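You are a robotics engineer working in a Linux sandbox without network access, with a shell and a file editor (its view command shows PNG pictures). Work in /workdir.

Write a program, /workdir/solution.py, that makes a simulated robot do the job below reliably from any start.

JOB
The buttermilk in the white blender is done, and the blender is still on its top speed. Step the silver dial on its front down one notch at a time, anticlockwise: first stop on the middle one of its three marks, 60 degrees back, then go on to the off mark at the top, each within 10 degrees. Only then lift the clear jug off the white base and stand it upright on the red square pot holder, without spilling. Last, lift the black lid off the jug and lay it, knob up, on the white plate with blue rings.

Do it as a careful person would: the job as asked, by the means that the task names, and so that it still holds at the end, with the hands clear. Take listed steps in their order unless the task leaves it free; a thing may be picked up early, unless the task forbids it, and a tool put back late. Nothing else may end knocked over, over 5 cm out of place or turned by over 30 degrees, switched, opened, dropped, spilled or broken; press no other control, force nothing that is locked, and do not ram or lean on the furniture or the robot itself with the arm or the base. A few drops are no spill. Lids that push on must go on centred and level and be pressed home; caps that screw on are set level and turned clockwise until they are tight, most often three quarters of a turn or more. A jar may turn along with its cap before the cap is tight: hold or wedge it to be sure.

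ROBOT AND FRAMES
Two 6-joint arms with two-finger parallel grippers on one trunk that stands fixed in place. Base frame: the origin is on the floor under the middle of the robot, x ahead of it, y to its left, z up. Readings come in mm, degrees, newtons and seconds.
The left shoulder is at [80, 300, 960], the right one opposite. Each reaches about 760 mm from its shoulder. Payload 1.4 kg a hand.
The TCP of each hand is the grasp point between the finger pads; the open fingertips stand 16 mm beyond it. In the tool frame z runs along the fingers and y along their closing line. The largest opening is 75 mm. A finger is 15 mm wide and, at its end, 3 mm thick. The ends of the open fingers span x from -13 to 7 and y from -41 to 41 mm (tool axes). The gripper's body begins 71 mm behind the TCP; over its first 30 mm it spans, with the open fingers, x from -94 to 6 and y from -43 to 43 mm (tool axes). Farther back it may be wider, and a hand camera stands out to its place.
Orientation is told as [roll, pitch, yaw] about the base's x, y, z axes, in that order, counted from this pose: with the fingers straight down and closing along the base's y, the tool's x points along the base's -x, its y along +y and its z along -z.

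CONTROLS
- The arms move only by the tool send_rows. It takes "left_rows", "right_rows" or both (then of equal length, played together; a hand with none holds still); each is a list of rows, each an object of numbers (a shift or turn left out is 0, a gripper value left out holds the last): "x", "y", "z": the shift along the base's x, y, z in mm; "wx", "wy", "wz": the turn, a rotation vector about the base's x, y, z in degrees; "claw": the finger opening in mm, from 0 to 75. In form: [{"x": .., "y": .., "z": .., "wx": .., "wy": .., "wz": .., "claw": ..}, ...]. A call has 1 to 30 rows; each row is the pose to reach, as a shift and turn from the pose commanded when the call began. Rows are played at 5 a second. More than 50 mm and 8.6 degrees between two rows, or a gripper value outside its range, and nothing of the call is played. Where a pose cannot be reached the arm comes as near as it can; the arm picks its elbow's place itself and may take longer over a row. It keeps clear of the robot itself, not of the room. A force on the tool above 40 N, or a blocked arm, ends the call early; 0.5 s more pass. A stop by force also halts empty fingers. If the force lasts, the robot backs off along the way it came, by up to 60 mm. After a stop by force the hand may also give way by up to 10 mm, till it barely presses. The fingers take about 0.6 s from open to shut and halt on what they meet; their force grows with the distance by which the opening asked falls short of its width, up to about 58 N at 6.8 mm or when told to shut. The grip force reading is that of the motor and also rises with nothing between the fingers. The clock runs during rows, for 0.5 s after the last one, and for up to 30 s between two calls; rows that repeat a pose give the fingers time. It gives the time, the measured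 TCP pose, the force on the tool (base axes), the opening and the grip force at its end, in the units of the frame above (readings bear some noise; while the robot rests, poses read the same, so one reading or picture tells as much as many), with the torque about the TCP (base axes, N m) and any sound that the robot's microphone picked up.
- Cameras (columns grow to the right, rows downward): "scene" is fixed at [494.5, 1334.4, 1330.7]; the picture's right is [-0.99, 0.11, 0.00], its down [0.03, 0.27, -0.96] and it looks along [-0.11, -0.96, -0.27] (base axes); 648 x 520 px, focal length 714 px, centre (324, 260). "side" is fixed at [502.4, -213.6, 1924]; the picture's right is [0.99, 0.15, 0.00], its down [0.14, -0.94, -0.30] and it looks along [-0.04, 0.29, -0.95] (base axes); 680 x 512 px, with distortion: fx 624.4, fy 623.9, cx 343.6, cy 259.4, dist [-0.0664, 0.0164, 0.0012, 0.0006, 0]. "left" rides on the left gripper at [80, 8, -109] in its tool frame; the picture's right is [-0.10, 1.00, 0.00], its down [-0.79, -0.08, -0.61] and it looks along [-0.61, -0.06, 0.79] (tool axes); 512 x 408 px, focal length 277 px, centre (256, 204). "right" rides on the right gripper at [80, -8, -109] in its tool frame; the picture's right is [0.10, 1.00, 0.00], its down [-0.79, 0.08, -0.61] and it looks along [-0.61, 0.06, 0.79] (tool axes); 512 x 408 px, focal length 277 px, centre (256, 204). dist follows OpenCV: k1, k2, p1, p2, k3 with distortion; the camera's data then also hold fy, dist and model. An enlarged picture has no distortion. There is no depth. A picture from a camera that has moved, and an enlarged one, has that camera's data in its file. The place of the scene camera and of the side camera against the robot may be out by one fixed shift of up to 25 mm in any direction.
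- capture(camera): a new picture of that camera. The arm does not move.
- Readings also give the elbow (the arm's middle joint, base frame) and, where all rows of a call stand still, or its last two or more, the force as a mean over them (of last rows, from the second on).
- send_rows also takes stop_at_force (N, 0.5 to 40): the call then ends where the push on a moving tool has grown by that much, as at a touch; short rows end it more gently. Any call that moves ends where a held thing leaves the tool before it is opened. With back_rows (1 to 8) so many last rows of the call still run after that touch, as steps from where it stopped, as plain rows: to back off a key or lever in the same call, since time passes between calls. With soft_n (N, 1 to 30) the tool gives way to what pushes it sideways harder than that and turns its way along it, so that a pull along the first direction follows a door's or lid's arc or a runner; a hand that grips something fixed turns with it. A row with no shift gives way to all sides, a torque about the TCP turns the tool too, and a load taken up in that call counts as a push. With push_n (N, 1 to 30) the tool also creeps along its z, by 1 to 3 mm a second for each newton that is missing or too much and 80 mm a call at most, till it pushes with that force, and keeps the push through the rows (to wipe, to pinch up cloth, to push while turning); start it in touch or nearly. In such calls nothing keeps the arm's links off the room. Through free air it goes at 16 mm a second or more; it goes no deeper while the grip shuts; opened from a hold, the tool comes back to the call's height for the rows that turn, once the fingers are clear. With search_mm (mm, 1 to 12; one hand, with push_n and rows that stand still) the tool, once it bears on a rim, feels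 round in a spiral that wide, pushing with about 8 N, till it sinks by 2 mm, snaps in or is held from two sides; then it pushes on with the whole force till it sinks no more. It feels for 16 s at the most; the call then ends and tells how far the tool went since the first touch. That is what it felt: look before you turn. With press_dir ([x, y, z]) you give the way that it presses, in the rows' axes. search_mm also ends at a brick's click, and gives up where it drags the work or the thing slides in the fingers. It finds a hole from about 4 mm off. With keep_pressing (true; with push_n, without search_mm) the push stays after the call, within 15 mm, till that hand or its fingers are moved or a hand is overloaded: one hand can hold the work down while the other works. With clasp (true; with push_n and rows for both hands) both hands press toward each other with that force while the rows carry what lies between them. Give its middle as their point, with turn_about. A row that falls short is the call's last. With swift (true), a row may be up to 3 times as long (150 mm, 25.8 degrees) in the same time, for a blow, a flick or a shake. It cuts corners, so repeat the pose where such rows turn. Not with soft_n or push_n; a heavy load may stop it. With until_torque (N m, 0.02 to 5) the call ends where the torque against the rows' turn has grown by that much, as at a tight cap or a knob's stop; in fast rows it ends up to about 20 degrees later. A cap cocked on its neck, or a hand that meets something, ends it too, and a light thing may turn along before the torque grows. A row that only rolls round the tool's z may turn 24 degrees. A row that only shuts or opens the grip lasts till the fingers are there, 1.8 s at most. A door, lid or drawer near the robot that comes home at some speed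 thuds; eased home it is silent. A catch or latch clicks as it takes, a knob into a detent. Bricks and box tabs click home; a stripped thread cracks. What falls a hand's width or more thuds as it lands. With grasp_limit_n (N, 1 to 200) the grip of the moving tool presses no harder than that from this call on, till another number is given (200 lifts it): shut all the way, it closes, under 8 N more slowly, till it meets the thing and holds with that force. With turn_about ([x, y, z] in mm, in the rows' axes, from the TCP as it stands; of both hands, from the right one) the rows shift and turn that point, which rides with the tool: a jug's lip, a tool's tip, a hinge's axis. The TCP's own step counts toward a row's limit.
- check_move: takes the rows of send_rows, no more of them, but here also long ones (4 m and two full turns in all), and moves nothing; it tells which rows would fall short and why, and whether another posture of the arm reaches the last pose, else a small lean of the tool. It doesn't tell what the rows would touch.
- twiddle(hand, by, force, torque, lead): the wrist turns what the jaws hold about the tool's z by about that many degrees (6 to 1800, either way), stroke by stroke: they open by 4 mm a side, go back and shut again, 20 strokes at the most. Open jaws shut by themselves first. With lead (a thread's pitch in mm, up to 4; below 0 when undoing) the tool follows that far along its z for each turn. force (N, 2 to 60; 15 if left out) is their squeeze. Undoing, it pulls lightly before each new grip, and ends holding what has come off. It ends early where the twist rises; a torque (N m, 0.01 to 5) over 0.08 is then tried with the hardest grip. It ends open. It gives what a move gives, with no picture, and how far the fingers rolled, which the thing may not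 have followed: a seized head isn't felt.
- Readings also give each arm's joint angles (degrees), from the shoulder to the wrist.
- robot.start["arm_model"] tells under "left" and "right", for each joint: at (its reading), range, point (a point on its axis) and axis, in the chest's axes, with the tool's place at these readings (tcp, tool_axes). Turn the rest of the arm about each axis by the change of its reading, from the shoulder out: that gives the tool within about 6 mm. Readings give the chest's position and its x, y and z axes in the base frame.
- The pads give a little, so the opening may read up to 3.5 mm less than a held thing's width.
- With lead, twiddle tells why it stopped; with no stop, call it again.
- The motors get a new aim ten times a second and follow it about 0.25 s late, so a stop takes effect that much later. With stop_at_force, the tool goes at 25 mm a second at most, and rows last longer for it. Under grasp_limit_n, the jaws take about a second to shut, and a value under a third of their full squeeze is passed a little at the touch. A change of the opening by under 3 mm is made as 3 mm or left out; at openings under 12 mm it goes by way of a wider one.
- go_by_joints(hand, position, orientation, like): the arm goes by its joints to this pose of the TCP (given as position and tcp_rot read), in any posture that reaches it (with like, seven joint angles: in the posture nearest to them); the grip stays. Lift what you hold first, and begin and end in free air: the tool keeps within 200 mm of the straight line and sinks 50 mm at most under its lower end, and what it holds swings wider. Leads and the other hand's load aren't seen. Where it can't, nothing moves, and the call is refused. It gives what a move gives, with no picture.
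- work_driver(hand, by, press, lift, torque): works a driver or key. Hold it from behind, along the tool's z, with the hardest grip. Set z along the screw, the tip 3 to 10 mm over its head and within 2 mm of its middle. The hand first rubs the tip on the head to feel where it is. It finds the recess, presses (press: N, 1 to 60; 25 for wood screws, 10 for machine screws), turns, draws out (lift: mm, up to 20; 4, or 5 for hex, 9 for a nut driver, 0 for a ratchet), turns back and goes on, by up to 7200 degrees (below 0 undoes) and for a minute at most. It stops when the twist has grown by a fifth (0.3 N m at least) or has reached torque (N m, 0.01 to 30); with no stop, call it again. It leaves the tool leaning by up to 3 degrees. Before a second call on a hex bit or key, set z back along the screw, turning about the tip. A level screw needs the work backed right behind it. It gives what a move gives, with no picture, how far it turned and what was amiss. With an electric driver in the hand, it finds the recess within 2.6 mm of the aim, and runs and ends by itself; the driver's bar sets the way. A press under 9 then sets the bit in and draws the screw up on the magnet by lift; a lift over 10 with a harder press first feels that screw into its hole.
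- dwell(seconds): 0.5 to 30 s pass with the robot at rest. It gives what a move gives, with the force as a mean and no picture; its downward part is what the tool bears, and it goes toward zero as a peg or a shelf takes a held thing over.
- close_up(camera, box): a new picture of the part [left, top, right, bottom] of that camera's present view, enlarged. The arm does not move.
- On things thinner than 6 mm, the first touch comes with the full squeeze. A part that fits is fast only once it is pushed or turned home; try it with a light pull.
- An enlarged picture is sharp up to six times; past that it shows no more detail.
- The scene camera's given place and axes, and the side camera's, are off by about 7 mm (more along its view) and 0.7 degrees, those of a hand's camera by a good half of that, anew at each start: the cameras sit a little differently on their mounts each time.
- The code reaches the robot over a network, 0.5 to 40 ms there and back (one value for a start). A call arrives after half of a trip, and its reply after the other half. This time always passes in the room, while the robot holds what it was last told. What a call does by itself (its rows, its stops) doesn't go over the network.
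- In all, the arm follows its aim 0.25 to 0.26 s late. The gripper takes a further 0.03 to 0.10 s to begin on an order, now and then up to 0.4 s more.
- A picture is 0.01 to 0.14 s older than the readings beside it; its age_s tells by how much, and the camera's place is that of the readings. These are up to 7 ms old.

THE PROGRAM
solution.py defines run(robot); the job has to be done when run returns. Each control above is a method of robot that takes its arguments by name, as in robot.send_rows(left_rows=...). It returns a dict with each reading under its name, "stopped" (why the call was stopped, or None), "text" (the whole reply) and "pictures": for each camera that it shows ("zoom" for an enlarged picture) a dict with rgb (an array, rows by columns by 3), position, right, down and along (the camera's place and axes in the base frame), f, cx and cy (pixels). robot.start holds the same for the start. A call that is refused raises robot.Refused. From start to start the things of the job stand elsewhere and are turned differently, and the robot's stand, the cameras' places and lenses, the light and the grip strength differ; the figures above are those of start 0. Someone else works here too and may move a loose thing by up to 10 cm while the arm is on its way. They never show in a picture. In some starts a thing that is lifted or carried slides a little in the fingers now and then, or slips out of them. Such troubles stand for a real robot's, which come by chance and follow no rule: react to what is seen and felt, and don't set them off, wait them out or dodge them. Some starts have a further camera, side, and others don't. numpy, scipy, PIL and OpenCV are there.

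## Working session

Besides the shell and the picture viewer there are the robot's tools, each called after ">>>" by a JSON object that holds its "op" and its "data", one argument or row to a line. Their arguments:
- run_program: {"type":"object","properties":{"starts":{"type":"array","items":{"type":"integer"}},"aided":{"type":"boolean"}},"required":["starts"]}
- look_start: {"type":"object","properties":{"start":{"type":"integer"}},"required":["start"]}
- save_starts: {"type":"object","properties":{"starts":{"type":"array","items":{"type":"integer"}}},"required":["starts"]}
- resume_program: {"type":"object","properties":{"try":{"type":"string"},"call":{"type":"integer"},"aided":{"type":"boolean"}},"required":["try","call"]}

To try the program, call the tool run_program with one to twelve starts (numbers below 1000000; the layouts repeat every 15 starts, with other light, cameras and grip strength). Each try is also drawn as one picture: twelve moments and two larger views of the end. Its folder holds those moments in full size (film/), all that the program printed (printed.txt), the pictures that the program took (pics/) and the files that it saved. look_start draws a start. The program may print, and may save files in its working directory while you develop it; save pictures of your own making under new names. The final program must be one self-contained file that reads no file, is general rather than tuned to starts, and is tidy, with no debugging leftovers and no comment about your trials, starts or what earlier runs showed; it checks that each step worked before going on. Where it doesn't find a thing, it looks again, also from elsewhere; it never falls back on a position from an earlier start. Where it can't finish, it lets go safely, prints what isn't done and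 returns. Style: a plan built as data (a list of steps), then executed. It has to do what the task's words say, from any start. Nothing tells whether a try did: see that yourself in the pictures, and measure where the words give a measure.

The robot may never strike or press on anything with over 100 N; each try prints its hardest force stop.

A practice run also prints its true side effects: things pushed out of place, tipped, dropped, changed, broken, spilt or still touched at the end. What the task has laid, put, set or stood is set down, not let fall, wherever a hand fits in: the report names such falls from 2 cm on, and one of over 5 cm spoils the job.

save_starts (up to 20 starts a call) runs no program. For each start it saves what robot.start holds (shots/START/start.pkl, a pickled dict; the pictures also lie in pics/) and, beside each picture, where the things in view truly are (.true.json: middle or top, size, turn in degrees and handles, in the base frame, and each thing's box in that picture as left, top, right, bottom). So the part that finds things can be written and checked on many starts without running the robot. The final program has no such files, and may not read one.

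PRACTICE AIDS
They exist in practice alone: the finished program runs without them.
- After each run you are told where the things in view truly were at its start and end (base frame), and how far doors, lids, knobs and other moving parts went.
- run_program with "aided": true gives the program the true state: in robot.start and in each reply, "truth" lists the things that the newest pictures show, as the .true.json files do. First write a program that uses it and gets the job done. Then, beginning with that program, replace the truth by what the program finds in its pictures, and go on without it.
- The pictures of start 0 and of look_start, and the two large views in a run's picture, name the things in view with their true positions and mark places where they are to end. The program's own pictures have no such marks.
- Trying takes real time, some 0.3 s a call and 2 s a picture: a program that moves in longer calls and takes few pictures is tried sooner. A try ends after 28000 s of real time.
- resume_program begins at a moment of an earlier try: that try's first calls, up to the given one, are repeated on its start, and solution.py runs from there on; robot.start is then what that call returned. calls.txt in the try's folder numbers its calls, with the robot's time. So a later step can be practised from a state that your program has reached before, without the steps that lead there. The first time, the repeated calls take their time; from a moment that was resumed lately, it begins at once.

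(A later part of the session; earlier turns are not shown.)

```bash
cd /workdir; cat src/c_vision.py src/d_arm.py
```

```text
# ---------------------------------------------------------------- vision

Sighting = namedtuple("Sighting", "pose support")


class View:
    """A hand camera's picture, with the part that the hand's own gripper hides."""

    def __init__(self, picture, tool, lens, opening):
        self.eye = picture["position"] + tool.turn @ lens.error
        self.axes = np.array([picture["right"], picture["down"], picture["along"]])
        self.focal = picture["f"]
        self.centre = np.array([picture["cx"], picture["cy"]])
        self.tool, self.lens = tool, lens
        self.hidden = lens.mask(opening)
        rgb = cv2.GaussianBlur(picture["rgb"].astype(np.float32), (0, 0), 0.7)
        most, least = rgb.max(2), rgb.min(2)
        redness = (rgb[..., 0] - rgb[..., 1:].max(2)) / (rgb.sum(2) + 30)
        self.layers = np.stack([most + 1.5 * (most - least), least, 1000 * np.clip(redness - 0.04, 0, 0.1)])
        self.size = np.array(rgb.shape[1::-1])
        self.covered = np.zeros(rgb.shape[:2], np.uint8)

    def project(self, points):
        local = (points - self.eye) @ self.axes.T
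        return self.focal * local[..., :2] / np.maximum(local[..., 2:], 1.0) + self.centre

    def scale(self, point):
        """Pixels per mm at this point."""
        return self.focal / max((point - self.eye) @ self.axes[2], 40.0)

    def cover(self, points):
        """Leave out what lies behind the convex body with these corners."""
        cv2.fillConvexPoly(self.covered, cv2.convexHull(self.project(points).astype(np.int32)), 1)

    def shows(self, points):
        pixels = np.clip(self.project(points), 0, self.size - 1).astype(int)
        inside = ((pixels > 2) & (pixels < self.size - 3)).all(-1)
        whole = np.clip(self.lens.project(self.tool.own(points)), 0, self.lens.size - 1).astype(int)
        return inside & ~self.hidden[whole[..., 1], whole[..., 0]] & (self.covered[pixels[..., 1], pixels[..., 0]] == 0)

    def read(self, layer, pixels, order=1):
        layer = np.broadcast_to(layer, pixels.shape[:-1])
        return map_coordinates(self.layers, [layer, pixels[..., 1] - 0.5, pixels[..., 0] - 0.5],
                               order=order, mode="nearest")

    def contrast(self, edges, pixels, reach, order=1):
        """The step across each edge, the expected way round: plain, and relative to the light."""
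        inner, outer = pixels - edges.normals * reach, pixels + edges.normals * reach
        inside, outside = self.read(edges.layers, inner, order), self.read(edges.layers, outer, order)
        step = edges.signs * (inside - outside)
        return step, step / (np.abs(inside) + np.abs(outside) + 30)


Edges = namedtuple("Edges", "points normals layers signs")


def border(view, part, pose):
    """The corners of a part's outline, in order, in the thing's own frame."""
    if part.kind == "band":
        (radius, _, bottom), (_, _, top) = part.points
        eye = pose.own(view.eye)
        angles = np.radians(heading(eye)) + np.linspace(-1, 1, 21) * np.arccos(
            min(1.0, radius / np.hypot(*eye[:2])))
        arc = radius * np.c_[np.cos(angles), np.sin(angles), np.zeros(21)]
        return np.r_[arc + UP * bottom, arc[::-1] + UP * top]
    pixels = view.project(pose.at(part.points)).astype(np.float32)
    return part.points[cv2.convexHull(pixels, returnPoints=False)[:, 0]]


def outline(view, shape, pose, spacing):
    """Evenly spaced points on the shape's outline, with their outward normals in the picture."""
    borders = [border(view, part, pose) for part in shape]
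    polygons = [view.project(pose.at(corners)).astype(np.float32) for corners in borders]
    columns = []
    for part, corners, polygon in zip(shape, borders, polygons):
        sides = np.roll(corners, -1, 0) - corners
        lengths = np.linalg.norm(sides, axis=1) + 1e-6
        ends = np.cumsum(lengths)
        along = np.arange(spacing / 2, ends[-1], spacing)
        index = np.searchsorted(ends, along)
        points = corners[index] + sides[index] * (1 - (ends[index] - along) / lengths[index])[:, None]
        normals = (np.roll(polygon, -1, 0) - polygon)[index][:, ::-1] * [1, -1]
        normals /= np.linalg.norm(normals, axis=1, keepdims=True) + 1e-9
        normals *= np.sign(cv2.contourArea(polygon, oriented=True))
        keep = np.ones(len(points), bool) if part.keep is None else part.keep(points)
        beside = view.project(pose.at(points)) + normals
        for other, cover in zip(shape, polygons):
            if other is not part and other.kind == part.kind == "solid":
                keep &= np.array([cv2.pointPolygonTest(cover, tuple(p), False) < 0 for p in beside], bool)
        columns.append((points[keep], normals[keep], np.full(keep.sum(), part.layer),
                        np.full(keep.sum(), part.sign)))
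    return Edges(*map(np.concatenate, zip(*columns)))


def search(view, shape, pose, spread, step, count):
    """The best few places, within a box of this half size, for the outline to lie on edges."""
    edges = outline(view, shape, pose, 1.8 * step)
    shifts = np.array(list(product(*(np.arange(-(half // step), half // step + 1) * step for half in spread))))
    shifts = shifts @ pose.turn.T
    points = pose.at(edges.points) + shifts[:, None]
    shown = view.shows(points)
    _, strength = view.contrast(edges, view.project(points), 0.8 * step * view.scale(pose.place), 0)
    scores = (np.clip(strength / 0.2, -0.5, 1) * shown).sum(1) / (shown.sum(1) + 0.25 * len(edges.points) + 1)
    found = []
    for _ in range(count):
        best = np.argmax(scores)
        found.append(Sighting(pose.moved(shifts[best]), scores[best]))
        scores = np.where(np.linalg.norm(shifts - shifts[best], axis=1) > 2.9 * step, scores, -1)
    return found


def refine(view, shape, pose, prior, leeway, reach):
    """Pull the outline onto the nearest edges. leeway: how far shift and turn may leave the prior."""
    frame = np.kron(np.eye(2), prior.turn)
    stiffness = frame @ np.diag(np.maximum(leeway, 1e-3) ** -2.0) @ frame.T
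    support = 0.0
    for window in reach * np.linspace(1, 0.25, 14):
        scale = view.scale(pose.place)
        edges = outline(view, shape, pose, reach / 2)
        total = len(edges.points)
        edges = Edges(*(column[view.shows(pose.at(edges.points))] for column in edges))
        if len(edges.points) < 20:
            return Sighting(pose, 0.0)
        pixels = view.project(pose.at(edges.points))
        width = max(2.5, window * scale)
        offsets = np.linspace(-width, width, 41)
        probes = pixels + offsets[:, None, None] * edges.normals
        step, strength = np.mean([view.contrast(edges, probes, max(1.0, gap * scale))
                                  for gap in (0.4, 1.0, 2.0)], 0)
        best = np.argmax(step * np.exp(-0.4 * (offsets[:, None] / width) ** 2), 0)
        misses, strength = offsets[best], strength[best, np.arange(len(best))]
        weights = np.clip(strength / 0.15, 0, 1) ** 2 / (1 + (2.5 * misses / width) ** 2) ** 2
        weights *= 12 / len(misses) / max(0.5, 0.3 * scale) ** 2
        slopes = np.stack([((view.project(pose.moved(nudge[:3], nudge[3:]).at(edges.points)) - pixels)
                            * edges.normals).sum(1) for nudge in np.eye(6)], 1)
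        change = np.linalg.solve(slopes.T * weights @ slopes + stiffness,
                                 slopes.T * weights @ misses + stiffness @ np.r_[pose.gap_to(prior)])
        pose = pose.moved(change[:3], change[3:])
        found = (strength > 0.06) & (np.abs(misses) < max(1.5, 1.2 * scale))
        support = found.sum() / max(len(found), 0.45 * total)
    return Sighting(pose, support)


def surest(sightings):
    return max(sightings, key=lambda sighting: sighting.support, default=Sighting(None, 0.0))


def locate(view, shape, guesses, spread, sway, step=5.0):
    """The best fit near any of the guesses: within spread (mm) and about sway (degrees) of it."""
    tries = [(sighting, guess) for guess in guesses for sighting in search(view, shape, guess, spread, step, 3)]
    tries.sort(key=lambda entry: -entry[0].support)
    return surest(refine(view, shape, sighting.pose, guess, np.r_[spread, sway], 1.3 * step)
                  for sighting, guess in tries[:5])


def dial_angle(view, blender):
    """How far clockwise from the off mark the dial's blade points, and how plainly it shows."""
    def read(angles, along, across, height):
        turn = np.radians(angles)[:, None, None]
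        up = along * np.cos(turn) - across * np.sin(turn)
        right = along * np.sin(turn) + across * np.cos(turn)
        points = np.stack([up, -right, np.full(up.shape, height)], -1)
        return view.read(WHITE, view.project(blender.at(DIAL.at(points))))

    tilts = np.arange(-12, 12.1, 0.5)
    along, across = np.meshgrid(np.arange(24, 32.1, 0.5), np.arange(-3, 3.1, 0.5))
    ink = sum((read(tilts + mark, along, across, 0) * np.exp(-(across / 2.5) ** 2)).mean((1, 2))
              for mark in (0, 60, 120))
    angles = np.arange(-30, 150, 0.5)
    along, across = np.meshgrid(np.arange(-15, 15.1, 0.5), np.arange(-7, 7.1, 0.25))
    profiles = np.log(read(angles, along, across, BLADE_HEIGHT) + 20).mean(2)
    lines = (np.diff(profiles) ** 2).sum(1)
    best = np.argmax(lines)
    rivals = lines[np.abs((angles - angles[best] + 90) % 180 - 90) > 15]
    return angles[best] - tilts[np.argmax(ink)], lines[best] / rivals.max()


# ---------------------------------------------------------------- arms

JOINT_STIFFNESS = np.array([80, 80, 80, 10, 10, 10.0])  # N m per radian
USEFUL_ELBOW = (20, 162)
HELD_UP = 35  # a lag behind the aim that friction alone does not explain
WIDE_OPEN = 75


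class Chain:
    """An arm's six joints."""

    def __init__(self, model, chest):
        moving = np.linalg.norm(model["axis"], axis=1) > 0.5
        self.rest, self.limits, points, axes = (np.array(model[key], float)[moving]
                                                for key in ("at", "range", "point", "axis"))
        self.points, self.axes = chest.at(points), axes @ chest.turn.T
        turn = Rotation.from_matrix(chest.turn @ np.transpose(model["tool_axes"])).as_matrix()
        self.tool = Pose(chest.at(model["tcp"]), turn)

    def forward(self, angles):
        """The tool's pose, with a point and the direction of each joint's axis."""
        link, points, axes = upright((0, 0, 0)), [], []
        for point, axis, change in zip(self.points, self.axes, angles - self.rest):
            points.append(link.at(point))
            axes.append(link.turn @ unit(axis))
            link = link.swung(points[-1], axes[-1] * change)
        return Pose(link.at(self.tool.place), link.turn @ self.tool.turn), np.array(points), np.array(axes)

    def solve(self, goal):
        """The angles that come nearest to the goal, and by how much they miss it."""
        angles = self.rest
        for _ in range(40):
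            tool, points, axes = self.forward(angles)
            miss = np.r_[tool.gap_to(goal)] * [1, 1, 1, 3, 3, 3]
            if np.abs(miss).max() < 0.05:
                break
            slopes = np.c_[np.radians(np.cross(axes, tool.place - points)), 3 * axes]
            change = np.linalg.solve(slopes @ slopes.T + 0.05 * np.eye(6), slopes @ miss)
            angles = np.clip(angles + change * min(1, 20 / np.abs(change).max()), *self.limits.T)
        return angles, np.linalg.norm(miss)

    def margin(self, *goals):
        """The least room that any joint has left at these goals; below zero if out of reach."""
        def room(angles, miss):
            return min(*(angles - self.limits[:, 0]), *(self.limits[:, 1] - angles),
                       angles[2] - USEFUL_ELBOW[0], USEFUL_ELBOW[1] - angles[2]) - miss
        return min(room(*self.solve(goal)) for goal in goals)

    def braced(self, goal, mass_centre, weight):
        """The pose to command so that the soft joints, under this load, sag to the goal."""
        angles, _ = self.solve(goal)
        tool, points, axes = self.forward(angles)
        torques = np.cross(axes, tool.at(mass_centre) - points) @ UP * weight / 1000
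        return self.forward(angles + np.degrees(torques / JOINT_STIFFNESS))[0]


class Arm:
    """One arm with its gripper and camera. aim is the pose last commanded."""

    def __init__(self, robot, readings, side):
        self.robot, self.readings, self.side = robot, readings, side
        chest = Pose(np.array(readings["chest position"]), np.transpose(readings["chest axes"]))
        self.chain = Chain(readings["arm_model"][side], chest)
        self.shoulder = self.chain.points[1]
        self.aim = self.pose
        self.lens = Lens(readings["pictures"][side], self.pose)
        self.finger_pictures = [readings["pictures"][side]["rgb"]]

    @property
    def pose(self):
        return Pose(np.array(self.readings[self.side + "_position"], float),
                    tool_turn(*self.readings[self.side + "_tcp_rot"]))

    @property
    def opening(self):
        return self.readings[self.side + "_grip_width"]

    @property
    def gripping(self):
        return self.readings[self.side + "_finger_force"] > 5

    def order(self, control, aim, **arguments):
        try:
            reply = control(**arguments)
        except self.robot.Refused as refusal:
            raise Trouble(f"the {self.side} arm refused: {refusal}") from refusal
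        self.readings.update(reply)
        self.aim = self.pose if reply["stopped"] else aim
        if reply["stopped"]:
            raise Trouble(f"the {self.side} arm stopped: {reply['stopped']}")

    def play(self, aims, claw=None, **options):
        grip = {} if claw is None else {"claw": float(claw)}
        for first in range(0, len(aims), 30):
            part = aims[first:first + 30]
            rows = [dict(zip(("x", "y", "z", "wx", "wy", "wz"), np.r_[self.aim.gap_to(aim)].tolist()), **grip)
                    for aim in part]
            self.order(self.robot.send_rows, part[-1], **{self.side + "_rows": rows}, **options)

    def move(self, goal, claw=None, pace=35):
        self.play(self.aim.path_to(goal, pace, 7), claw)

    def reach(self, goal, stride=30):
        """Go to the goal in strides, each making up for what the soft joints have fallen short by."""
        for waypoint in self.pose.path_to(goal, stride, 15) + [goal] * 3:
            shift, spin = self.pose.gap_to(waypoint)
            if np.linalg.norm(shift) > 1.5 or np.linalg.norm(spin) > 0.8:
                self.move(self.aim.moved(shift, spin), pace=15)
            require(np.linalg.norm(self.aim.place - self.pose.place) < HELD_UP, f"the {self.side} hand is held up")

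    def leap(self, aim):
        """Go by the joints, which unlike rows bears any lag behind the aim."""
        self.order(self.robot.go_by_joints, aim, hand=self.side, position=aim.place.tolist(),
                   orientation=tool_angles(aim.turn).tolist(), like=self.readings[self.side + "_joint angles"])

    def wait(self, seconds):
        self.order(self.robot.dwell, self.aim, seconds=seconds)

    def grip(self, force, width, name):
        self.play([self.aim] * 2, 0, grasp_limit_n=force)
        require(abs(self.opening - width) < 5, f"the fingers missed the {name}")

    def release(self, claw):
        self.play([self.aim] * 3, claw)

    def back_off(self):
        """Draw back along the fingers, and open them wider once they have the room."""
        for distance, claw in ((30, None), (70, min(WIDE_OPEN, self.opening + 20))):
            self.move(self.aim.moved(-distance * self.aim.turn[:, 2]), claw, pace=15)

    def facing(self, eye, point):
        """The tool's pose that puts its camera at eye, with the point in the part clear of the fingers."""
        sight = np.subtract(point, eye)
        pitch = np.degrees(np.arcsin(unit(sight)[2])) + 75
        turn = tool_turn(0, -pitch, heading(sight))
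        return Pose(np.array(eye) - turn @ self.lens.place, turn)

    def look(self):
        picture = self.robot.capture(camera=self.side)["pictures"][self.side]
        if self.opening > WIDE_OPEN - 0.5 and len(self.finger_pictures) < 4:
            self.calibrate(picture)
        return View(picture, self.pose, self.lens, self.opening)

    def calibrate(self, picture):
        """Find the camera's true place from the fingertips, the one thing dark in all pictures."""
        self.finger_pictures.append(picture["rgb"])
        self.lens.error = np.zeros(3)
        view = View({**picture, "rgb": np.max(self.finger_pictures, 0)}, self.pose, self.lens, None)
        fit = locate(view, fingertips(WIDE_OPEN), [self.pose], (10, 10, 10), (0, 0, 0), 2)
        if fit.support > 0.5:
            self.lens.error = -self.pose.own(fit.pose.place)

    def zoom(self, points, margin):
        """An enlarged view of these points and so many mm round them."""
        local = self.pose.own(np.vstack(points))
        pixels = self.lens.project(local)
        border = margin * self.lens.focal / np.linalg.norm(local - self.lens.place, axis=1, keepdims=True)
        low, high = (pixels - border).min(0), (pixels + border).max(0)
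        half = self.lens.size / 2 * np.clip(((high - low) / self.lens.size).max(), 1 / 6, 0.99)
        middle = np.clip((low + high) / 2, half, self.lens.size - half)
        reply = self.robot.close_up(camera=self.side, box=np.r_[middle - half, middle + half].astype(int).tolist())
        return View(reply["pictures"]["zoom"], self.pose, self.lens, self.opening)
```

```bash
cd /workdir; cat src/z_dev.py build.sh ih.py m17.py res.py off.py tr.sh fv.py; ls runs | tail -20; ls runs/045* | head -40
```

```text
# ---------------------------------------------------------------- dev only
import pickle, traceback, time, builtins, os
np.set_printoptions(suppress=True, precision=1, linewidth=220)
_LOG, _FITS, _STATE = [], [], {}
def dbg(*a): open('dbg.txt', 'a').write(' '.join(map(str, a)) + '\n')
def print(*a): builtins.print(*a); dbg('PRINT', *a)
class _Spy:
    def __init__(s, r): s.r = r; s.start = r.start; s.Refused = r.Refused; s.last = dict(r.start)
    def __getattr__(s, name):
        def call(**kw):
            r = getattr(s.r, name)(**kw); s.last.update(r); _LOG.append((name, _STATE.get('step', ''), kw, dict(r)))
            h = kw.get('hand') or kw.get('camera') or ('left' if 'left_rows' in kw else 'right' if 'right_rows' in kw else None)
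            L = s.last; line = f"[{len(_LOG)}] t={L['clock']} {name} {h or ''}"
            if h in ('left', 'right') and 'camera' not in kw:
                line += f" p={L[h+'_position']} r={L[h+'_tcp_rot']} F={L[h+'_wrist_force']} w={L[h+'_grip_width']} g={L[h+'_finger_force']} q={np.array(L[h+'_joint angles'])[[0,1,3,4,5,6]]}"
                c = _STATE['job'].carry if 'job' in _STATE else None
                if c is not None and c.arm.side == h: line += f" foot={Pose(np.array(L[h+'_position']), tool_turn(*L[h+'_tcp_rot'])).at(c.foot)}"
            line += ' '.join([''] + [l for l in r['text'].split('\n') if 'heard' in l.lower()]) + (f" STOPPED {r['stopped']}" if r['stopped'] else '')
            if _STATE.get('reach'): line += f" to_go {_STATE['reach'][1].place - L[h+'_position']}"
            dbg(line)
            tr = r.get('truth')
            if tr and 'camera' in kw:
                for t in (tr['things'] if isinstance(tr, dict) else tr):
                    if t['name'] in ('blender jug', 'blender lid', 'pot holder', 'dinner plate', 'mixer grinder speed dial'):
                        dbg('      TRUE', t['name'], t['centre'], 'tilt', t.get('tilt'), 'yaw', t.get('yaw'), 'z', t.get('foot_top_z'), t.get('now', ''), t.get('handles', ''))
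            return r
        return call
_NAMES = {id(v): k for k, v in list(globals().items()) if isinstance(v, list) and v and isinstance(v[0], Part)}
_locate, _view_init, _dial_angle = locate, View.__init__, dial_angle
def _vi(self, picture, tool, lens, opening):
    _view_init(self, picture, tool, lens, opening); self.rgb = picture['rgb']; self.call = len(_LOG); self.opening = opening
View.__init__ = _vi
def locate(view, shape, guesses, spread, sway, step=5.0):
    t = time.time(); s = _locate(view, shape, guesses, spread, sway, step); name = _NAMES.get(id(shape), 'TIPS')
    if s.pose is not None:
        d = s.pose.place - guesses[0].place if len(guesses) == 1 else ''
        dbg(f"    fit {name} {s.support:.2f} at {s.pose.place} moved {d} rot {rotation_vector(s.pose.turn) if name != 'TIPS' else -guesses[0].own(s.pose.place)} {time.time()-t:.1f}s")
        _FITS.append(dict(call=view.call, name=name, pose=tuple(s.pose), support=s.support, guesses=[tuple(g) for g in guesses], spread=spread, sway=sway, step=step, error=view.lens.error.copy(), tool=tuple(view.tool), opening=view.opening, stage=_STATE.get('step')))
    return s
def dial_angle(view, blender):
    a = _dial_angle(view, blender); dbg('    dial', np.array(a)); return a
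def _traced(f):
    def g(job, *a):
        _STATE.update(step=f.__name__, job=job); dbg('==', f.__name__, *[getattr(x, 'name', x) for x in a]); return f(job, *a)
    return g
PLAN = [(goal, [(_traced(s[0]), *s[1:]) for s in steps]) for goal, steps in PLAN]
RECOVERY = [(_traced(s[0]), *s[1:]) for s in RECOVERY]
_reach = Arm.reach
def reach(a, goal, stride=30):
    _STATE['reach'] = (a, goal); _reach(a, goal, stride); _STATE['reach'] = None
    dbg(f'    reached miss {a.pose.place - goal.place} lag {a.aim.place - a.pose.place}')
Arm.reach = reach
_bear, _rehang = Carry.bear, JugCarry.rehang
def bear(c, aim, *a):
    _bear(c, aim, *a); dbg(f"      aim {aim.place} lag {c.place - aim.place} rake {getattr(c, 'rake', '')}")
Carry.bear = bear
def rehang(c, pose):
    _rehang(c, pose); dbg(f"    REHANG lean {c.lean} |{np.linalg.norm(c.lean):.0f}| place {c.place} tcp in jug {c.hang.own(np.zeros(3))} pivot {c.arm.pose.turn @ (c.foot - c.stance.place)}")
JugCarry.rehang = rehang
_run = run
def run(robot):
    spy = _Spy(robot)
    try: _run(spy)
    except Exception: print(traceback.format_exc())
    pickle.dump((dict(robot.start), _LOG), open('log.pkl', 'wb')); pickle.dump(_FITS, open('fits.pkl', 'wb'))
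def replay(path, n):
    """Feed the first n logged replies, then go live (for resume_program)."""
    global run
    inner = run
    def run(robot):
        st, log = pickle.load(open(path + '/log.pkl', 'rb')); k = [0]
        class R:
            start = st; Refused = robot.Refused
            def __getattr__(s, name):
                def call(**kw):
                    if k[0] < n:
                        e = log[k[0]]; k[0] += 1; assert e[0] == name, (k[0], e[0], name); return e[3]
                    return getattr(robot, name)(**kw)
                return call
        inner(R())
#!/bin/bash
# ./build.sh [dev]
cd /workdir
python3 - "$1" <<'P'
import glob,sys
files=sorted(glob.glob('src/[a-y]*.py'))+(['src/z_dev.py'] if sys.argv[1]=='dev' else [])
open('solution.py','w').write('\n\n\n'.join(open(f).read().strip('\n') for f in files)+'\n')
P
python3 -c "import solution" && wc -l solution.py
from fv import *
import glob,re
def true_jug(r):
    tr=r.get('truth'); T={t['name']:t for t in (tr['things'] if isinstance(tr,dict) else tr or [])}
    if 'blender jug' not in T or 'blender lid' not in T or not T['blender jug'].get('handles'): return None
    c=np.array(T['blender jug']['centre']); L=np.array(T['blender lid']['centre'])-c; H=np.array(T['blender jug']['handles'][0])-c
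    a=unit(L+25/83*H); h=H-24*a; h=unit(h-(h@a)*a)
    return Pose(c-103*a-25*h,np.array([np.cross(-h,a),-h,a]).T)
def snaps(run,start):
    st,log,fits=load(run,start); last=dict(st); err=[f['error'] for f in fits if f['name'].startswith('HANDLE')][0]
    ln=Lens(st['pictures']['right'],toolpose(st,'right')); ln.error=err; out=[]; jug=None
    for i,(n,step,kw,r) in enumerate(log):
        if 'right_position' in r: last.update(r)
        for f in fits:
            if f['call']==i+1 and f['name'].startswith('HANDLE'): jug=Pose(*f['pose']); hang=None
        if n=='capture' and kw['camera']=='right' and last['right_finger_force']>20 and jug is not None:
            tool=toolpose(last,'right'); v=View(r['pictures']['right'],tool,ln,last['right_grip_width']); v.rgb=r['pictures']['right']['rgb']
            if hang is None: hang=Pose(tool.own(jug.place),tool.turn.T@jug.turn)
            v.call=i+1; v.true=true_jug(r); v.hang=hang; v.start=start; out.append(v)
    return out
def lifted(shape,h): return [p._replace(points=p.points+h*UP,keep=None) for p in shape]
def tilt(p): return np.degrees(np.arccos(np.clip(p.turn[2,2],-1,1)))
from ih import *
import sys
for s in (23,41,47,49,52,57,65,73):
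    st,log,fits=load('044',s); fs=[f for f in fits if f['name']=='HELD_JUG' and len(f['guesses'])==1]
    first=fs[0]; looks=Pose(*first['tool']).seeing(Pose(*first['guesses'][0]))
    out=[]
    for yaw,pitch in ((0,0),(6,0),(12,0),(12,5),(8,5),(8,10)):
        r=[]
        for f in (fs[0],fs[1],fs[-1]):
            v=view_of(st,log,f); g=v.tool.carrying(looks).carrying(Pose(np.zeros(3),rotation((0,pitch,0))@yawed(yaw)))
            r.append(locate(v,HELD_JUG,[g],(4,4,4),(3,3,3),4).support)
        out.append(' '.join(f'{100*x:.0f}' for x in r))
    print(s,' | '.join(out))
"""python3 res.py RUN: short digest per start"""
import sys,glob,re,os
for d in sorted(glob.glob(f'runs/{sys.argv[1]}_start*'),key=lambda d:int(d.split('start')[1])):
    L=open(d+'/dbg.txt').read().split('\n'); out=[d.split('start')[1]]; step=''; lifts=0; tilts=[]; first=None; ws=[]
    for l in L:
        if l.startswith('== '): step=l[3:]; lifts+=step.startswith('lift')
        if 'TRUE blender jug' in l:
            m=re.search(r'tilt (\d+) yaw (\S+)',l)
            if step.startswith(('lift','set_down')) and lifts==1:
                tilts.append(int(m[1]))
                if first is None: first=m[2]
        m=re.search(r'^\[(\d+)\].* w=(\S+) g=(\S+).*foot',l)
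        if m and step.startswith(('lift','set_down')):
            w=float(m[2])
            if not(13.8<w<18.5 or 48<w<52.5): ws.append((int(m[1]),w))
    low=[(re.search(r'fit (\w+) (\S+)',l).groups()) for l in L if l.startswith('    fit') and float(l.split()[2])<.72]
    print(*out,'yaw at grip',first,'tilts',''.join(f'{t:x}' if t<16 else '!' for t in tilts),'widths',ws,'low',low,[l[6:] for l in L if l.startswith('PRINT')])
"""python3 off.py RUN: true end offsets (aided runs)"""
from ih import *
import sys
for d in sorted(glob.glob(f'runs/{sys.argv[1]}_start*'),key=lambda d:int(d.split('start')[1])):
    s=d.split('start')[1]; st,log,fits=load(sys.argv[1],s); T={}; first={}; J=None
    for n,step,kw,r in log:
        tr=r.get('truth')
        if not tr or 'camera' not in kw: continue
        for t in (tr['things'] if isinstance(tr,dict) else tr): T[t['name']]=t; first.setdefault(t['name'],t)
        if step=='check_placed' and J is None: J=true_jug(r)
    p=T['pot holder']; y=np.radians(p['yaw']); c=np.array(p['centre'][:2])
    est=[f for f in fits if f['name']=='COLLAR'][-1]; pad=[f for f in fits if f['name']=='POT_HOLDER'][-1]
    print(s,'pad yaw',round(p['yaw']),'moved',np.round(c-first['pot holder']['centre'][:2]),'jug-truthmid',np.round(J.place[:2]-c),'seen',np.round((est['pose'][0]-pad['pose'][0])[:2]),'lid',np.round(np.array(T['blender lid']['centre'])-T['dinner plate']['centre']))
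#!/bin/bash
# ./tr.sh RUN START step [n] : trace of a step
awk -v s="== $3" -v n=${4:-1} 'index($0,s)==1{c++} c==n' runs/$1_start$2/dbg.txt | awk '/^== rest/{exit} 1' | grep -E "^\[|^==|TRUE (pot|blender jug)|fit|aim|REHANG|PRINT" | sed -E 's/ r=\[[^]]*\]//; s/ p=\[[^]]*\]//; s/ F=\[[^]]*\]//; s/ z \[.*//; s/go_by_joints right/J/' | awk '/^      aim/{sub(/^ +/," ");printf "%s",$0;next}{printf "\n%s",$0}' | cut -c1-210
"""python3 fv.py RUN START calls|names cols scale : overlay of logged fits -> v/a.png"""
from dv import *
def load(run,start):
    d=f'runs/{run}_start{start}/'; st,log=pickle.load(open(d+'log.pkl','rb')); return st,log,pickle.load(open(d+'fits.pkl','rb'))
def view_of(st,log,f):
    name,step,kw,r=log[f['call']-1]; h=kw['camera']; pic=list(r['pictures'].values())[0]
    ln=Lens(st['pictures'][h],toolpose(st,h)); ln.error=f['error']; v=View(pic,Pose(*f['tool']),ln,f['opening']); v.rgb=pic['rgb']; v.reply=r; v.pic=pic; v.hand=h; return v
def true_of(v,name):
    tr=v.reply.get('truth')
    for t in (tr['things'] if isinstance(tr,dict) else tr or []):
        if t['name']==name: return t
def overlay(st,log,fits,call,s=1.25,label=''):
    fs=[f for f in fits if f['call']==call and f['name']!='TIPS']; v=view_of(st,log,fs[0])
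    im=draw(v,[(globals()[f['name']],Pose(*f['pose'])) for f in fs],s)
    cv2.putText(im,f"{label} {call} "+' '.join(f"{f['name']} {f['support']:.2f}" for f in fs),(4,16),0,.5,(0,255,0),1); return im
if __name__=='__main__':
    ims=[]
    for start in sys.argv[2].split(','):
        st,log,fits=load(sys.argv[1],start); calls=[]
        for k in sys.argv[3].split(','):
            if k.isdigit(): calls.append(int(k))
            else:
                n,_,i=k.partition(':'); c=sorted({f['call'] for f in fits if f['name']==n}); calls+=c if not i else ([c[int(i)]] if -len(c)<=int(i)<len(c) else [])
        ims+=[overlay(st,log,fits,c,float(sys.argv[5]),start) for c in calls]
    mont(ims,int(sys.argv[4]),'v/a.png',1)
042_start55
042_start56
042_start57
043_start45
043_start56
043_start58
044_start23
044_start41
044_start47
044_start49
044_start52
044_start57
044_start65
044_start73
045_start23
045_start41
045_start47
045_start52
045_start65
045_start73
runs/045_start23:
calls.txt
dbg.txt
film
film.png
fits.pkl
log.pkl
pics
printed.txt
solution.py

runs/045_start41:
calls.txt
dbg.txt
film
film.png
fits.pkl
log.pkl
pics
printed.txt
solution.py

runs/045_start47:
calls.txt
dbg.txt
film
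film.png
fits.pkl
log.pkl
pics
printed.txt
solution.py

runs/045_start52:
calls.txt
dbg.txt
film
film.png
fits.pkl
log.pkl
```

```bash
cd /workdir; ./tr.sh 045 41 set_down | tail -60; python3 off.py 045; python3 off.py 044
```

```text
    fit HELD_JUG 0.54 at [514.9   2.7 993.2] moved [ 3.7  5.1 -1.1] rot [ 2.7 -9.5 15.9] 0.5s
[106] t=119.4 close_up left
      TRUE blender jug [480.0, 74.0, 964.0] tilt 2 yaw -68.0
      TRUE pot holder [480.0, 100.0, 806.0] tilt 0 yaw -90.0
    fit COLLAR 0.79 at [478.5  82.8 851.4] moved [ 13.9 -12.3 -11.4] rot [1.7 0.1 0.6] 0.5s
    fit POT_HOLDER 0.99 at [466.1  94.8 802.6] moved [ 0.3 -0.  -0. ] rot [-2.1  1.  -0.7] 0.5s
[107] t=121.8 J w=14.4 g=56.2 q=[ 43.1  32.2 118.5 -72.2 119.5  -5. ] foot=[485.8 119.2 881.6] aim [485.9 120.  890.2] lag [-0.1 -0.8 -8.6] rake [  2.6 -11.7   0.2]
[108] t=122.8 dwell 
[109] t=122.8 capture right
      TRUE blender jug [469.0, 86.0, 964.0] tilt 2 yaw -68.0
      TRUE pot holder [480.0, 100.0, 806.0] tilt 0 yaw -90.0
    fit HELD_JUG 0.46 at [505.4  10.2 994.2] moved [ 5.3 -0.9 -2.1] rot [ 1.3 -9.4 17.7] 0.9s
[110] t=122.8 close_up left
      TRUE blender jug [470.0, 86.0, 964.0] tilt 2 yaw -68.0
      TRUE pot holder [480.0, 100.0, 806.0] tilt 0 yaw -90.0
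    fit COLLAR 0.83 at [458.8 102.8 860.5] moved [-8.1  6.6  7.5] rot [-0.   0.9  0.4] 0.6s
    fit POT_HOLDER 1.00 at [466.1  94.9 802.6] moved [-0.   0.1 -0. ] rot [-2.1  1.  -0.7] 0.4s
[111] t=125.3 J w=14.4 g=56.2 q=[ 42.   32.3 118.5 -72.3 118.6  -4.8] foot=[491.6 113.8 881.4] aim [494.1 113.7 882.6] lag [-2.5  0.1 -1.2] rake [  2.6 -11.7   0.2]
[112] t=126.3 dwell 
[113] t=126.3 capture right
      TRUE blender jug [474.0, 82.0, 965.0] tilt 1 yaw -68.0
      TRUE pot holder [480.0, 100.0, 806.0] tilt 0 yaw -90.0
    fit HELD_JUG 0.46 at [510.    4.2 994.6] moved [ 4.6 -0.8 -1.6] rot [ 1.3 -9.2 17.3] 0.6s
[114] t=126.3 close_up left
      TRUE blender jug [474.0, 82.0, 965.0] tilt 1 yaw -68.0
      TRUE pot holder [480.0, 100.0, 806.0] tilt 0 yaw -90.0
    fit COLLAR 0.80 at [466.6  96.1 858.8] moved [ 1.9 -0.9 -2. ] rot [0.4 0.2 0.5] 0.6s
    fit POT_HOLDER 1.00 at [466.   94.9 802.6] moved [-0.1 -0.   0. ] rot [-2.1  1.  -0.7] 0.3s
[115] t=128.8 J w=14.4 g=55.9 q=[ 42.   32.2 118.4 -72.3 118.6  -4.7] foot=[491.7 113.7 881.9] aim [494.5 114.6 882.6] lag [-2.8 -0.9 -0.6] rake [  2.6 -11.7   0.2]
[116] t=129.8 J w=14.4 g=56.0 q=[ 41.7  32.3 117.5 -70.7 118.2  -3.9] foot=[493.6 115.6 882.3] aim [494.5 114.6 873.9] lag [-1.   1.   8.4] rake [ 2.2 -9.8  0.2]
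[117] t=130.7 J w=14.4 g=55.7 q=[ 41.6  33.7 117.6 -71.2 118.2  -3.9] foot=[492.9 114.3 870.2] aim [494.5 114.6 865.2] lag [-1.6 -0.2  5. ] rake [  2.3 -10.    0.2]
[118] t=131.6 J w=14.4 g=55.9 q=[ 41.3  34.2 117.  -69.9 118.   -3.1] foot=[494.  114.2 865.6] aim [494.5 114.6 856.6] lag [-0.5 -0.4  9. ] rake [ 1.8 -8.2  0.2]
[119] t=132.4 J w=14.4 g=55.5 q=[ 41.3  35.8 117.  -70.2 118.   -3.1] foot=[492.4 112.8 850.3] aim [494.5 114.6 847.9] lag [-2.1 -1.8  2.4] rake [ 1.9 -8.3  0.2]
[120] t=133.2 J w=14.4 g=55.7 q=[ 41.4  37.1 117.  -71.8 118.   -3.1] foot=[492.7 113.7 844.4] aim [494.5 114.6 839.2] lag [-1.8 -0.8  5.2] rake [ 1.9 -8.4  0.2]
[121] t=134.0 J w=14.4 g=55.8 q=[ 40.9  37.5 114.6 -66.9 118.   -1.3] foot=[495.  115.9 839.2] aim [494.5 114.6 830.6] lag [0.5 1.3 8.7] rake [ 1.  -4.6  0.1]
[122] t=134.8 J w=14.4 g=55.7 q=[ 40.3  37.9 111.9 -60.6 117.5   0.9] foot=[496.1 116.9 832. ] aim [494.5 114.6 821.9] lag [ 1.6  2.4 10.1] rake [ 0.2 -0.8  0. ]
[123] t=135.6 J w=14.4 g=55.3 q=[ 40.1  38.4 111.3 -60.3 117.2   1.9] foot=[497.3 119.3 831.1] aim [494.5 114.6 813.2] lag [ 2.8  4.8 17.9] rake [ 0. -0.  0.]
[124] t=136.3 J w=14.4 g=55.8 q=[ 40.   39.4 111.3 -62.1 117.1   2.3] foot=[499.9 122.  830.9] aim [494.5 114.6 804.6] lag [ 5.4  7.4 26.3] rake [ 0. -0.  0.]
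[125] t=137.3 dwell 
[126] t=137.3 capture right
      TRUE blender jug [498.0, 88.0, 918.0] tilt 10 yaw -68.0
      TRUE pot holder [485.0, 105.0, 806.0] tilt 0 yaw -90.0
    fit HELD_JUG 0.55 at [527.5   9.7 941.2] moved [-4.5 -3.5 -0.4] rot [ 1.8  5.7 20.1] 0.7s
[127] t=137.3 close_up left
      TRUE blender jug [498.0, 88.0, 918.0] tilt 10 yaw -68.0
      TRUE pot holder [485.0, 105.0, 806.0] tilt 0 yaw -90.0
    fit COLLAR 0.88 at [469.  104.4 816.1] moved [-5.1  1.5  2.9] rot [ 0.5 12.9 -0.2] 0.3s
    fit POT_HOLDER 1.00 at [471.1  99.9 802.4] moved [ 5.1  5.  -0.3] rot [-2.1  1.  -0.2] 0.4s
== release
[128] t=139.7 J w=14.4 g=56.2 q=[ 40.5  39.2 107.6 -55.5 117.6   1.2] foot=[500.3 124.8 829.4] aim [500.  122.1 831. ] lag [ 0.4  2.7 -1.6] rake [ 0. -0.  0.]
[129] t=140.4 J w=14.4 g=56.5 q=[ 41.   39.3 107.5 -55.3 118.    0.3] foot=[498.1 124.3 825.8] aim [500.3 124.8 829.4] lag [-2.3 -0.5 -3.6] rake [ 0. -0.  0.]
[130] t=142.2 send_rows right w=35.2 g=0.1 q=[ 40.9  39.3 107.6 -55.1 118.2   0.2] foot=[499.1 122.5 824.6]
[131] t=143.3 send_rows right w=35.2 g=0.1 q=[ 42.2  35.6 114.  -56.5 121.1   0.2]
[132] t=144.8 send_rows right w=55.2 g=0.1 q=[ 48.4  26.1 129.8 -63.3 125.6   0.4]
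== check_placed jug
[133] t=144.8 close_up left
      TRUE blender jug [461.0, 90.0, 913.0] tilt 1 yaw -81.0
      TRUE pot holder [485.0, 108.0, 806.0] tilt 0 yaw -91.0
    fit COLLAR 0.92 at [455.5 110.2 814.3] moved [-15.8   9.9   1. ] rot [-1.6 -0.9  0. ] 0.3s
    fit POT_HOLDER 1.00 at [471.9 103.3 802.2] moved [ 0.8  3.4 -0.1] rot [-2.1  1.  -1.4] 0.3s
23 pad yaw -94 moved [ 0. 16.] jug-truthmid [ -8. -11.] seen [  1. -11.] lid [ 1.  2. 10.]
41 pad yaw -91 moved [5. 8.] jug-truthmid [-24.   3.] seen [-16.   7.] lid [10.  3. 10.]
47 pad yaw 93 moved [3. 1.] jug-truthmid [19.  0.] seen [6. 2.] lid [ 2. -1. 10.]
52 pad yaw 174 moved [ 8. 16.] jug-truthmid [1. 2.] seen [-2. -6.] lid [10.  2. 10.]
65 pad yaw -89 moved [8. 6.] jug-truthmid [-2.  2.] seen [9. 5.] lid [ 1.  3. 10.]
73 pad yaw -96 moved [-2. 11.] jug-truthmid [-7.  2.] seen [5. 3.] lid [ 7.  4. 10.]
23 pad yaw -89 moved [ 9. 10.] jug-truthmid [-10.  -0.] seen [1. 2.] lid [ 6.  8. 10.]
41 pad yaw -90 moved [7. 8.] jug-truthmid [-10.  -6.] seen [-1. -0.] lid [ 8.  5. 10.]
47 pad yaw 92 moved [1. 0.] jug-truthmid [15. -2.] seen [1. 0.] lid [ 7. -1. 10.]
49 pad yaw 170 moved [6. 6.] jug-truthmid [ 0. -3.] seen [-4. -7.] lid [13. -2. 11.]
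52 pad yaw 172 moved [ -9. -41.] jug-truthmid [10. 55.] seen [-6. -1.] lid [11. 10. 11.]
57 pad yaw 97 moved [ 4. 14.] jug-truthmid [25. -2.] seen [9. 2.] lid [ 4. 13. 11.]
65 pad yaw -89 moved [7. 5.] jug-truthmid [-7. -4.] seen [ 3. -1.] lid [ 0.  3. 10.]
73 pad yaw -90 moved [7. 6.] jug-truthmid [-3.  1.] seen [7. 3.] lid [ 3.  3. 10.]
```

```bash
cd /workdir; ./tr.sh 045 23 set_down | head -90
```

```text
== set_down
[94] t=108.2 close_up left
      TRUE blender jug [448.0, 110.0, 1130.0] tilt 8 yaw -44.0
      TRUE pot holder [480.0, 150.0, 806.0] tilt 0 yaw -90.0
    fit POT_HOLDER 0.98 at [467.6 153.1 809.8] moved [0.5 0.1 0. ] rot [ 0.  -0.6 -2.8] 0.4s
[95] t=109.5 J w=14.3 g=55.1 q=[ 35.5  23.7  99.  -49.3  83.3   2.9] foot=[ 468.1  148.4 1023.6] aim [ 466.1  149.5 1008.9] lag [ 2.  -1.2 14.7] rake [ 14.8 -16.2   0.3]
[96] t=110.3 J w=14.3 g=55.2 q=[ 35.6  25.9 101.8 -53.4  83.3   2.9] foot=[467.5 148.  994.8] aim [466.1 149.5 987.5] lag [ 1.4 -1.6  7.3] rake [ 14.8 -16.2   0.3]
[97] t=111.2 J w=14.3 g=55.5 q=[ 35.7  28.1 103.9 -57.8  83.3   2.9] foot=[467.7 149.5 973.5] aim [466.1 149.5 966.1] lag [ 1.5 -0.1  7.4] rake [ 14.8 -16.2   0.3]
[98] t=112.1 J w=14.3 g=54.8 q=[ 35.6  30.2 105.9 -61.8  83.2   2.9] foot=[467.1 148.5 952.5] aim [466.1 149.5 944.7] lag [ 1.  -1.   7.7] rake [ 14.8 -16.2   0.3]
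[99] t=112.9 J w=14.3 g=54.7 q=[ 35.7  33.  107.3 -65.9  83.2   2.9] foot=[467.2 149.3 931. ] aim [466.1 149.5 923.4] lag [ 1.  -0.3  7.7] rake [ 14.8 -16.2   0.3]
[100] t=114.0 dwell 
[101] t=114.0 capture right
      TRUE blender jug [447.0, 110.0, 1039.0] tilt 9 yaw -44.0
      TRUE pot holder [480.0, 150.0, 806.0] tilt 0 yaw -90.0
    fit HELD_JUG 0.61 at [ 522.1   52.8 1046.8] moved [-2.  -3.3  0.8] rot [ 3.4 -6.6 47.2] 0.5s
[102] t=114.0 close_up left
      TRUE blender jug [447.0, 110.0, 1039.0] tilt 9 yaw -44.0
      TRUE pot holder [480.0, 150.0, 806.0] tilt 0 yaw -90.0
    fit COLLAR 0.86 at [440.1 137.1 941. ] moved [-26.9 -15.4  -6.6] rot [ 6.3 -9.5  0.1] 0.8s
    fit POT_HOLDER 0.96 at [467.2 153.7 809.8] moved [-0.3  0.7 -0. ] rot [ 0.  -0.6 -2.9] 0.4s
[103] t=116.5 J w=14.3 g=55.0 q=[ 35.6  37.8 106.5 -68.5  83.2   3. ] foot=[470.9 152.  898.6] aim [475.  154.9 902.5] lag [-4.2 -2.9 -3.8] rake [ 14.8 -16.2   0.3]
[104] t=117.4 J w=14.3 g=55.0 q=[ 35.5  42.1 103.7 -70.6  83.1   3. ] foot=[480.7 158.1 883.1] aim [483.9 160.3 881.5] lag [-3.2 -2.1  1.5] rake [ 14.8 -16.2   0.3]
[105] t=118.3 J w=14.3 g=54.5 q=[ 35.5  46.9 100.7 -72.2  83.2   3. ] foot=[489.2 164.2 861.3] aim [492.8 165.6 860.6] lag [-3.6 -1.5  0.7] rake [ 14.8 -16.2   0.3]
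[106] t=119.3 dwell 
[107] t=119.3 capture right
      TRUE blender jug [463.0, 120.0, 969.0] tilt 6 yaw -39.0
      TRUE pot holder [480.0, 150.0, 806.0] tilt 0 yaw -90.0
    fit HELD_JUG 0.54 at [545.9  74.6 978.6] moved [-1.6  2.3  2.3] rot [ 5.6 -8.6 46.3] 0.8s
[108] t=119.3 close_up left
      TRUE blender jug [463.0, 120.0, 969.0] tilt 6 yaw -39.0
      TRUE pot holder [480.0, 150.0, 806.0] tilt 0 yaw -90.0
    fit COLLAR 0.74 at [470.2 130.9 851.8] moved [  7.9 -21.3 -19.8] rot [10.9 -6.3  1.2] 0.5s
    fit POT_HOLDER 0.98 at [467.3 153.8 809.8] moved [0.1 0.  0. ] rot [ 0.  -0.6 -2.6] 0.4s
[109] t=121.8 J w=14.3 g=55.1 q=[ 36.4  46.8  99.4 -72.   83.5   3. ] foot=[487.7 174.2 870.3] aim [488.9 176.3 870.6] lag [-1.3 -2.1 -0.2] rake [ 14.8 -16.2   0.3]
[110] t=122.6 J w=14.3 g=55.2 q=[ 38.   46.8  98.2 -70.2  84.8   2.8] foot=[481.6 186.2 872.9] aim [485.1 187.  880.5] lag [-3.5 -0.8 -7.6] rake [ 14.8 -16.2   0.3]
[111] t=123.7 dwell 
[112] t=123.7 capture right
      TRUE blender jug [458.0, 139.0, 980.0] tilt 6 yaw -39.0
      TRUE pot holder [480.0, 150.0, 806.0] tilt 0 yaw -90.0
    fit HELD_JUG 0.50 at [539.1  95.2 990.1] moved [-2.   1.9  2.5] rot [ 5.9 -8.9 47. ] 0.5s
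[113] t=123.7 close_up left
      TRUE blender jug [458.0, 139.0, 980.0] tilt 6 yaw -39.0
      TRUE pot holder [480.0, 150.0, 806.0] tilt 0 yaw -90.0
    fit COLLAR 0.67 at [477.9 144.3 854.9] moved [13.8 -8.6 -8.7] rot [ 12.1 -10.1   0.9] 0.6s
    fit POT_HOLDER 0.97 at [467.4 153.8 809.8] moved [0.1 0.  0. ] rot [ 0.  -0.6 -2.6] 0.3s
[114] t=126.1 J w=14.3 g=54.9 q=[ 39.7  45.1  98.4 -69.3  86.4   2.4] foot=[472.3 197.7 886.1] aim [471.5 195.6 889.3] lag [ 0.8  2.1 -3.3] rake [ 14.8 -16.2   0.3]
[115] t=127.1 dwell 
[116] t=127.1 capture right
      TRUE blender jug [446.0, 150.0, 991.0] tilt 7 yaw -38.0
      TRUE pot holder [480.0, 150.0, 806.0] tilt 0 yaw -90.0
    fit HELD_JUG 0.53 at [ 528.4  101.8 1004.7] moved [-1.7 -2.7  4.8] rot [ 3.9 -8.2 48.1] 0.6s
[117] t=127.1 close_up left
      TRUE blender jug [446.0, 150.0, 991.0] tilt 7 yaw -38.0
      TRUE pot holder [480.0, 150.0, 806.0] tilt 0 yaw -90.0
    fit COLLAR 0.70 at [437.8 178.3 895.1] moved [-29.2  22.5  27.9] rot [ 8.1 -8.8  0.5] 0.6s
    fit POT_HOLDER 1.00 at [467.4 153.7 809.8] moved [ 0.  -0.1  0. ] rot [ 0.  -0.6 -2.8] 0.3s
[118] t=129.7 J w=14.3 g=55.1 q=[ 37.9  45.3  98.3 -69.4  85.4   2.3] foot=[484.4 185.  884.7] aim [485.9 184.3 875.2] lag [-1.5  0.7  9.5] rake [ 14.8 -16.2   0.3]
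[119] t=130.5 J w=14.3 g=55.5 q=[ 35.6  48.5  97.3 -70.8  83.4   3. ] foot=[498.8 170.8 863.7] aim [500.4 173.1 861.1] lag [-1.6 -2.3  2.6] rake [ 14.8 -16.2   0.3]
[120] t=131.6 dwell 
[121] t=131.6 capture right
      TRUE blender jug [473.0, 126.0, 971.0] tilt 6 yaw -39.0
      TRUE pot holder [480.0, 150.0, 806.0] tilt 0 yaw -90.0
    fit HELD_JUG 0.51 at [554.8  81.6 981.4] moved [-1.4  3.3  2.6] rot [  5.9 -10.1  46.2] 0.8s
[122] t=131.6 close_up left
      TRUE blender jug [473.0, 126.0, 971.0] tilt 6 yaw -39.0
      TRUE pot holder [480.0, 150.0, 806.0] tilt 0 yaw -90.0
    fit COLLAR 0.69 at [485.2 133.7 853. ] moved [ 20.2 -18.3 -20.9] rot [ 9.5 -8.3  0.7] 0.6s
    fit POT_HOLDER 0.97 at [467.4 153.8 809.8] moved [-0.   0.1 -0. ] rot [ 0.  -0.6 -2.5] 0.3s
[123] t=134.3 J w=14.3 g=55.2 q=[ 38.8  48.3  97.4 -71.4  85.5   2.6] foot=[479.7 193.8 867.1] aim [482.1 193.2 861.1] lag [-2.5  0.6  6. ] rake [ 14.8 -16.2   0.3]
[124] t=135.2 J w=14.3 g=54.8 q=[ 39.   48.5  96.3 -69.2  85.7   2.3] foot=[479.6 195.2 864.1] aim [482.1 193.2 852.5] lag [-2.6  2.  11.7] rake [ 13.1 -14.3   0.3]
[125] t=136.0 J w=14.3 g=55.4 q=[ 39.   48.8  93.5 -63.   86.1   2.3] foot=[481.1 195.7 857. ] aim [482.1 193.2 843.8] lag [-1.1  2.5 13.2] rake [ 10.5 -11.5   0.2]
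[126] t=136.9 J w=14.3 g=55.6 q=[ 39.1  49.5  90.2 -56.2  86.2   1.9] foot=[481.1 195.6 846.9] aim [482.1 193.2 835.1] lag [-1.1  2.3 11.8] rake [ 7.8 -8.6  0.2]
[127] t=137.7 J w=14.3 g=54.7 q=[ 39.1  50.7  86.2 -49.5  86.    1.5] foot=[482.3 194.7 837.6] aim [482.1 193.2 826.5] lag [ 0.2  1.5 11.1] rake [ 5.2 -5.7  0.1]
[128] t=138.5 J w=14.3 g=55.6 q=[ 39.1  52.2  82.  -42.7  86.    1.4] foot=[481.3 195.1 828. ] aim [482.1 193.2 817.8] lag [-0.8  1.9 10.2] rake [ 2.6 -2.8  0.1]
[129] t=139.3 J w=14.3 g=55.0 q=[ 39.3  54.2  77.  -35.9  86.5   1.3] foot=[482.4 195.4 819.5] aim [482.1 193.2 809.1] lag [ 0.2  2.2 10.4] rake [ 0. -0.  0.]
[130] t=140.1 J w=14.3 g=55.3 q=[ 39.3  55.3  76.9 -35.9  86.5   1.3] foot=[480.5 193.8 808.4] aim [482.1 193.2 800.5] lag [-1.6  0.6  7.9] rake [ 0. -0.  0.]
[131] t=140.9 J w=14.3 g=54.7 q=[ 39.2  56.   76.9 -37.3  86.5   1.3] foot=[483.  195.4 805.3] aim [482.1 193.2 791.8] lag [ 0.8  2.2 13.6] rake [ 0. -0.  0.]
[132] t=141.7 J w=14.3 g=55.4 q=[ 39.3  56.6  76.8 -38.9  86.5   1.3] foot=[485.6 198.  804.7] aim [482.1 193.2 783.1] lag [ 3.5  4.8 21.6] rake [ 0. -0.  0.]
[133] t=142.7 dwell 
[134] t=142.7 capture right
      TRUE blender jug [490.0, 176.0, 918.0] tilt 13 yaw -39.0
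      TRUE pot holder [483.0, 153.0, 806.0] tilt 0 yaw -90.0
    fit HELD_JUG 0.62 at [571.6 134.9 921.1] moved [-1.4  3.5  1.8] rot [-0.4  9.6 45.6] 0.7s
[135] t=142.7 close_up left
      TRUE blender jug [490.0, 176.0, 918.0] tilt 13 yaw -39.0
      TRUE pot holder [483.0, 153.0, 806.0] tilt 0 yaw -90.0
    fit COLLAR 0.93 at [456.4 176.  823.1] moved [-16.1  15.7   2.2] rot [-6.5  9.7 -0. ] 0.2s
    fit POT_HOLDER 1.00 at [470.5 156.5 809.9] moved [3.1 2.7 0. ] rot [ 0.  -0.6 -2.8] 0.3s
PRINT Looking again: the jug has come down beside its place.
```

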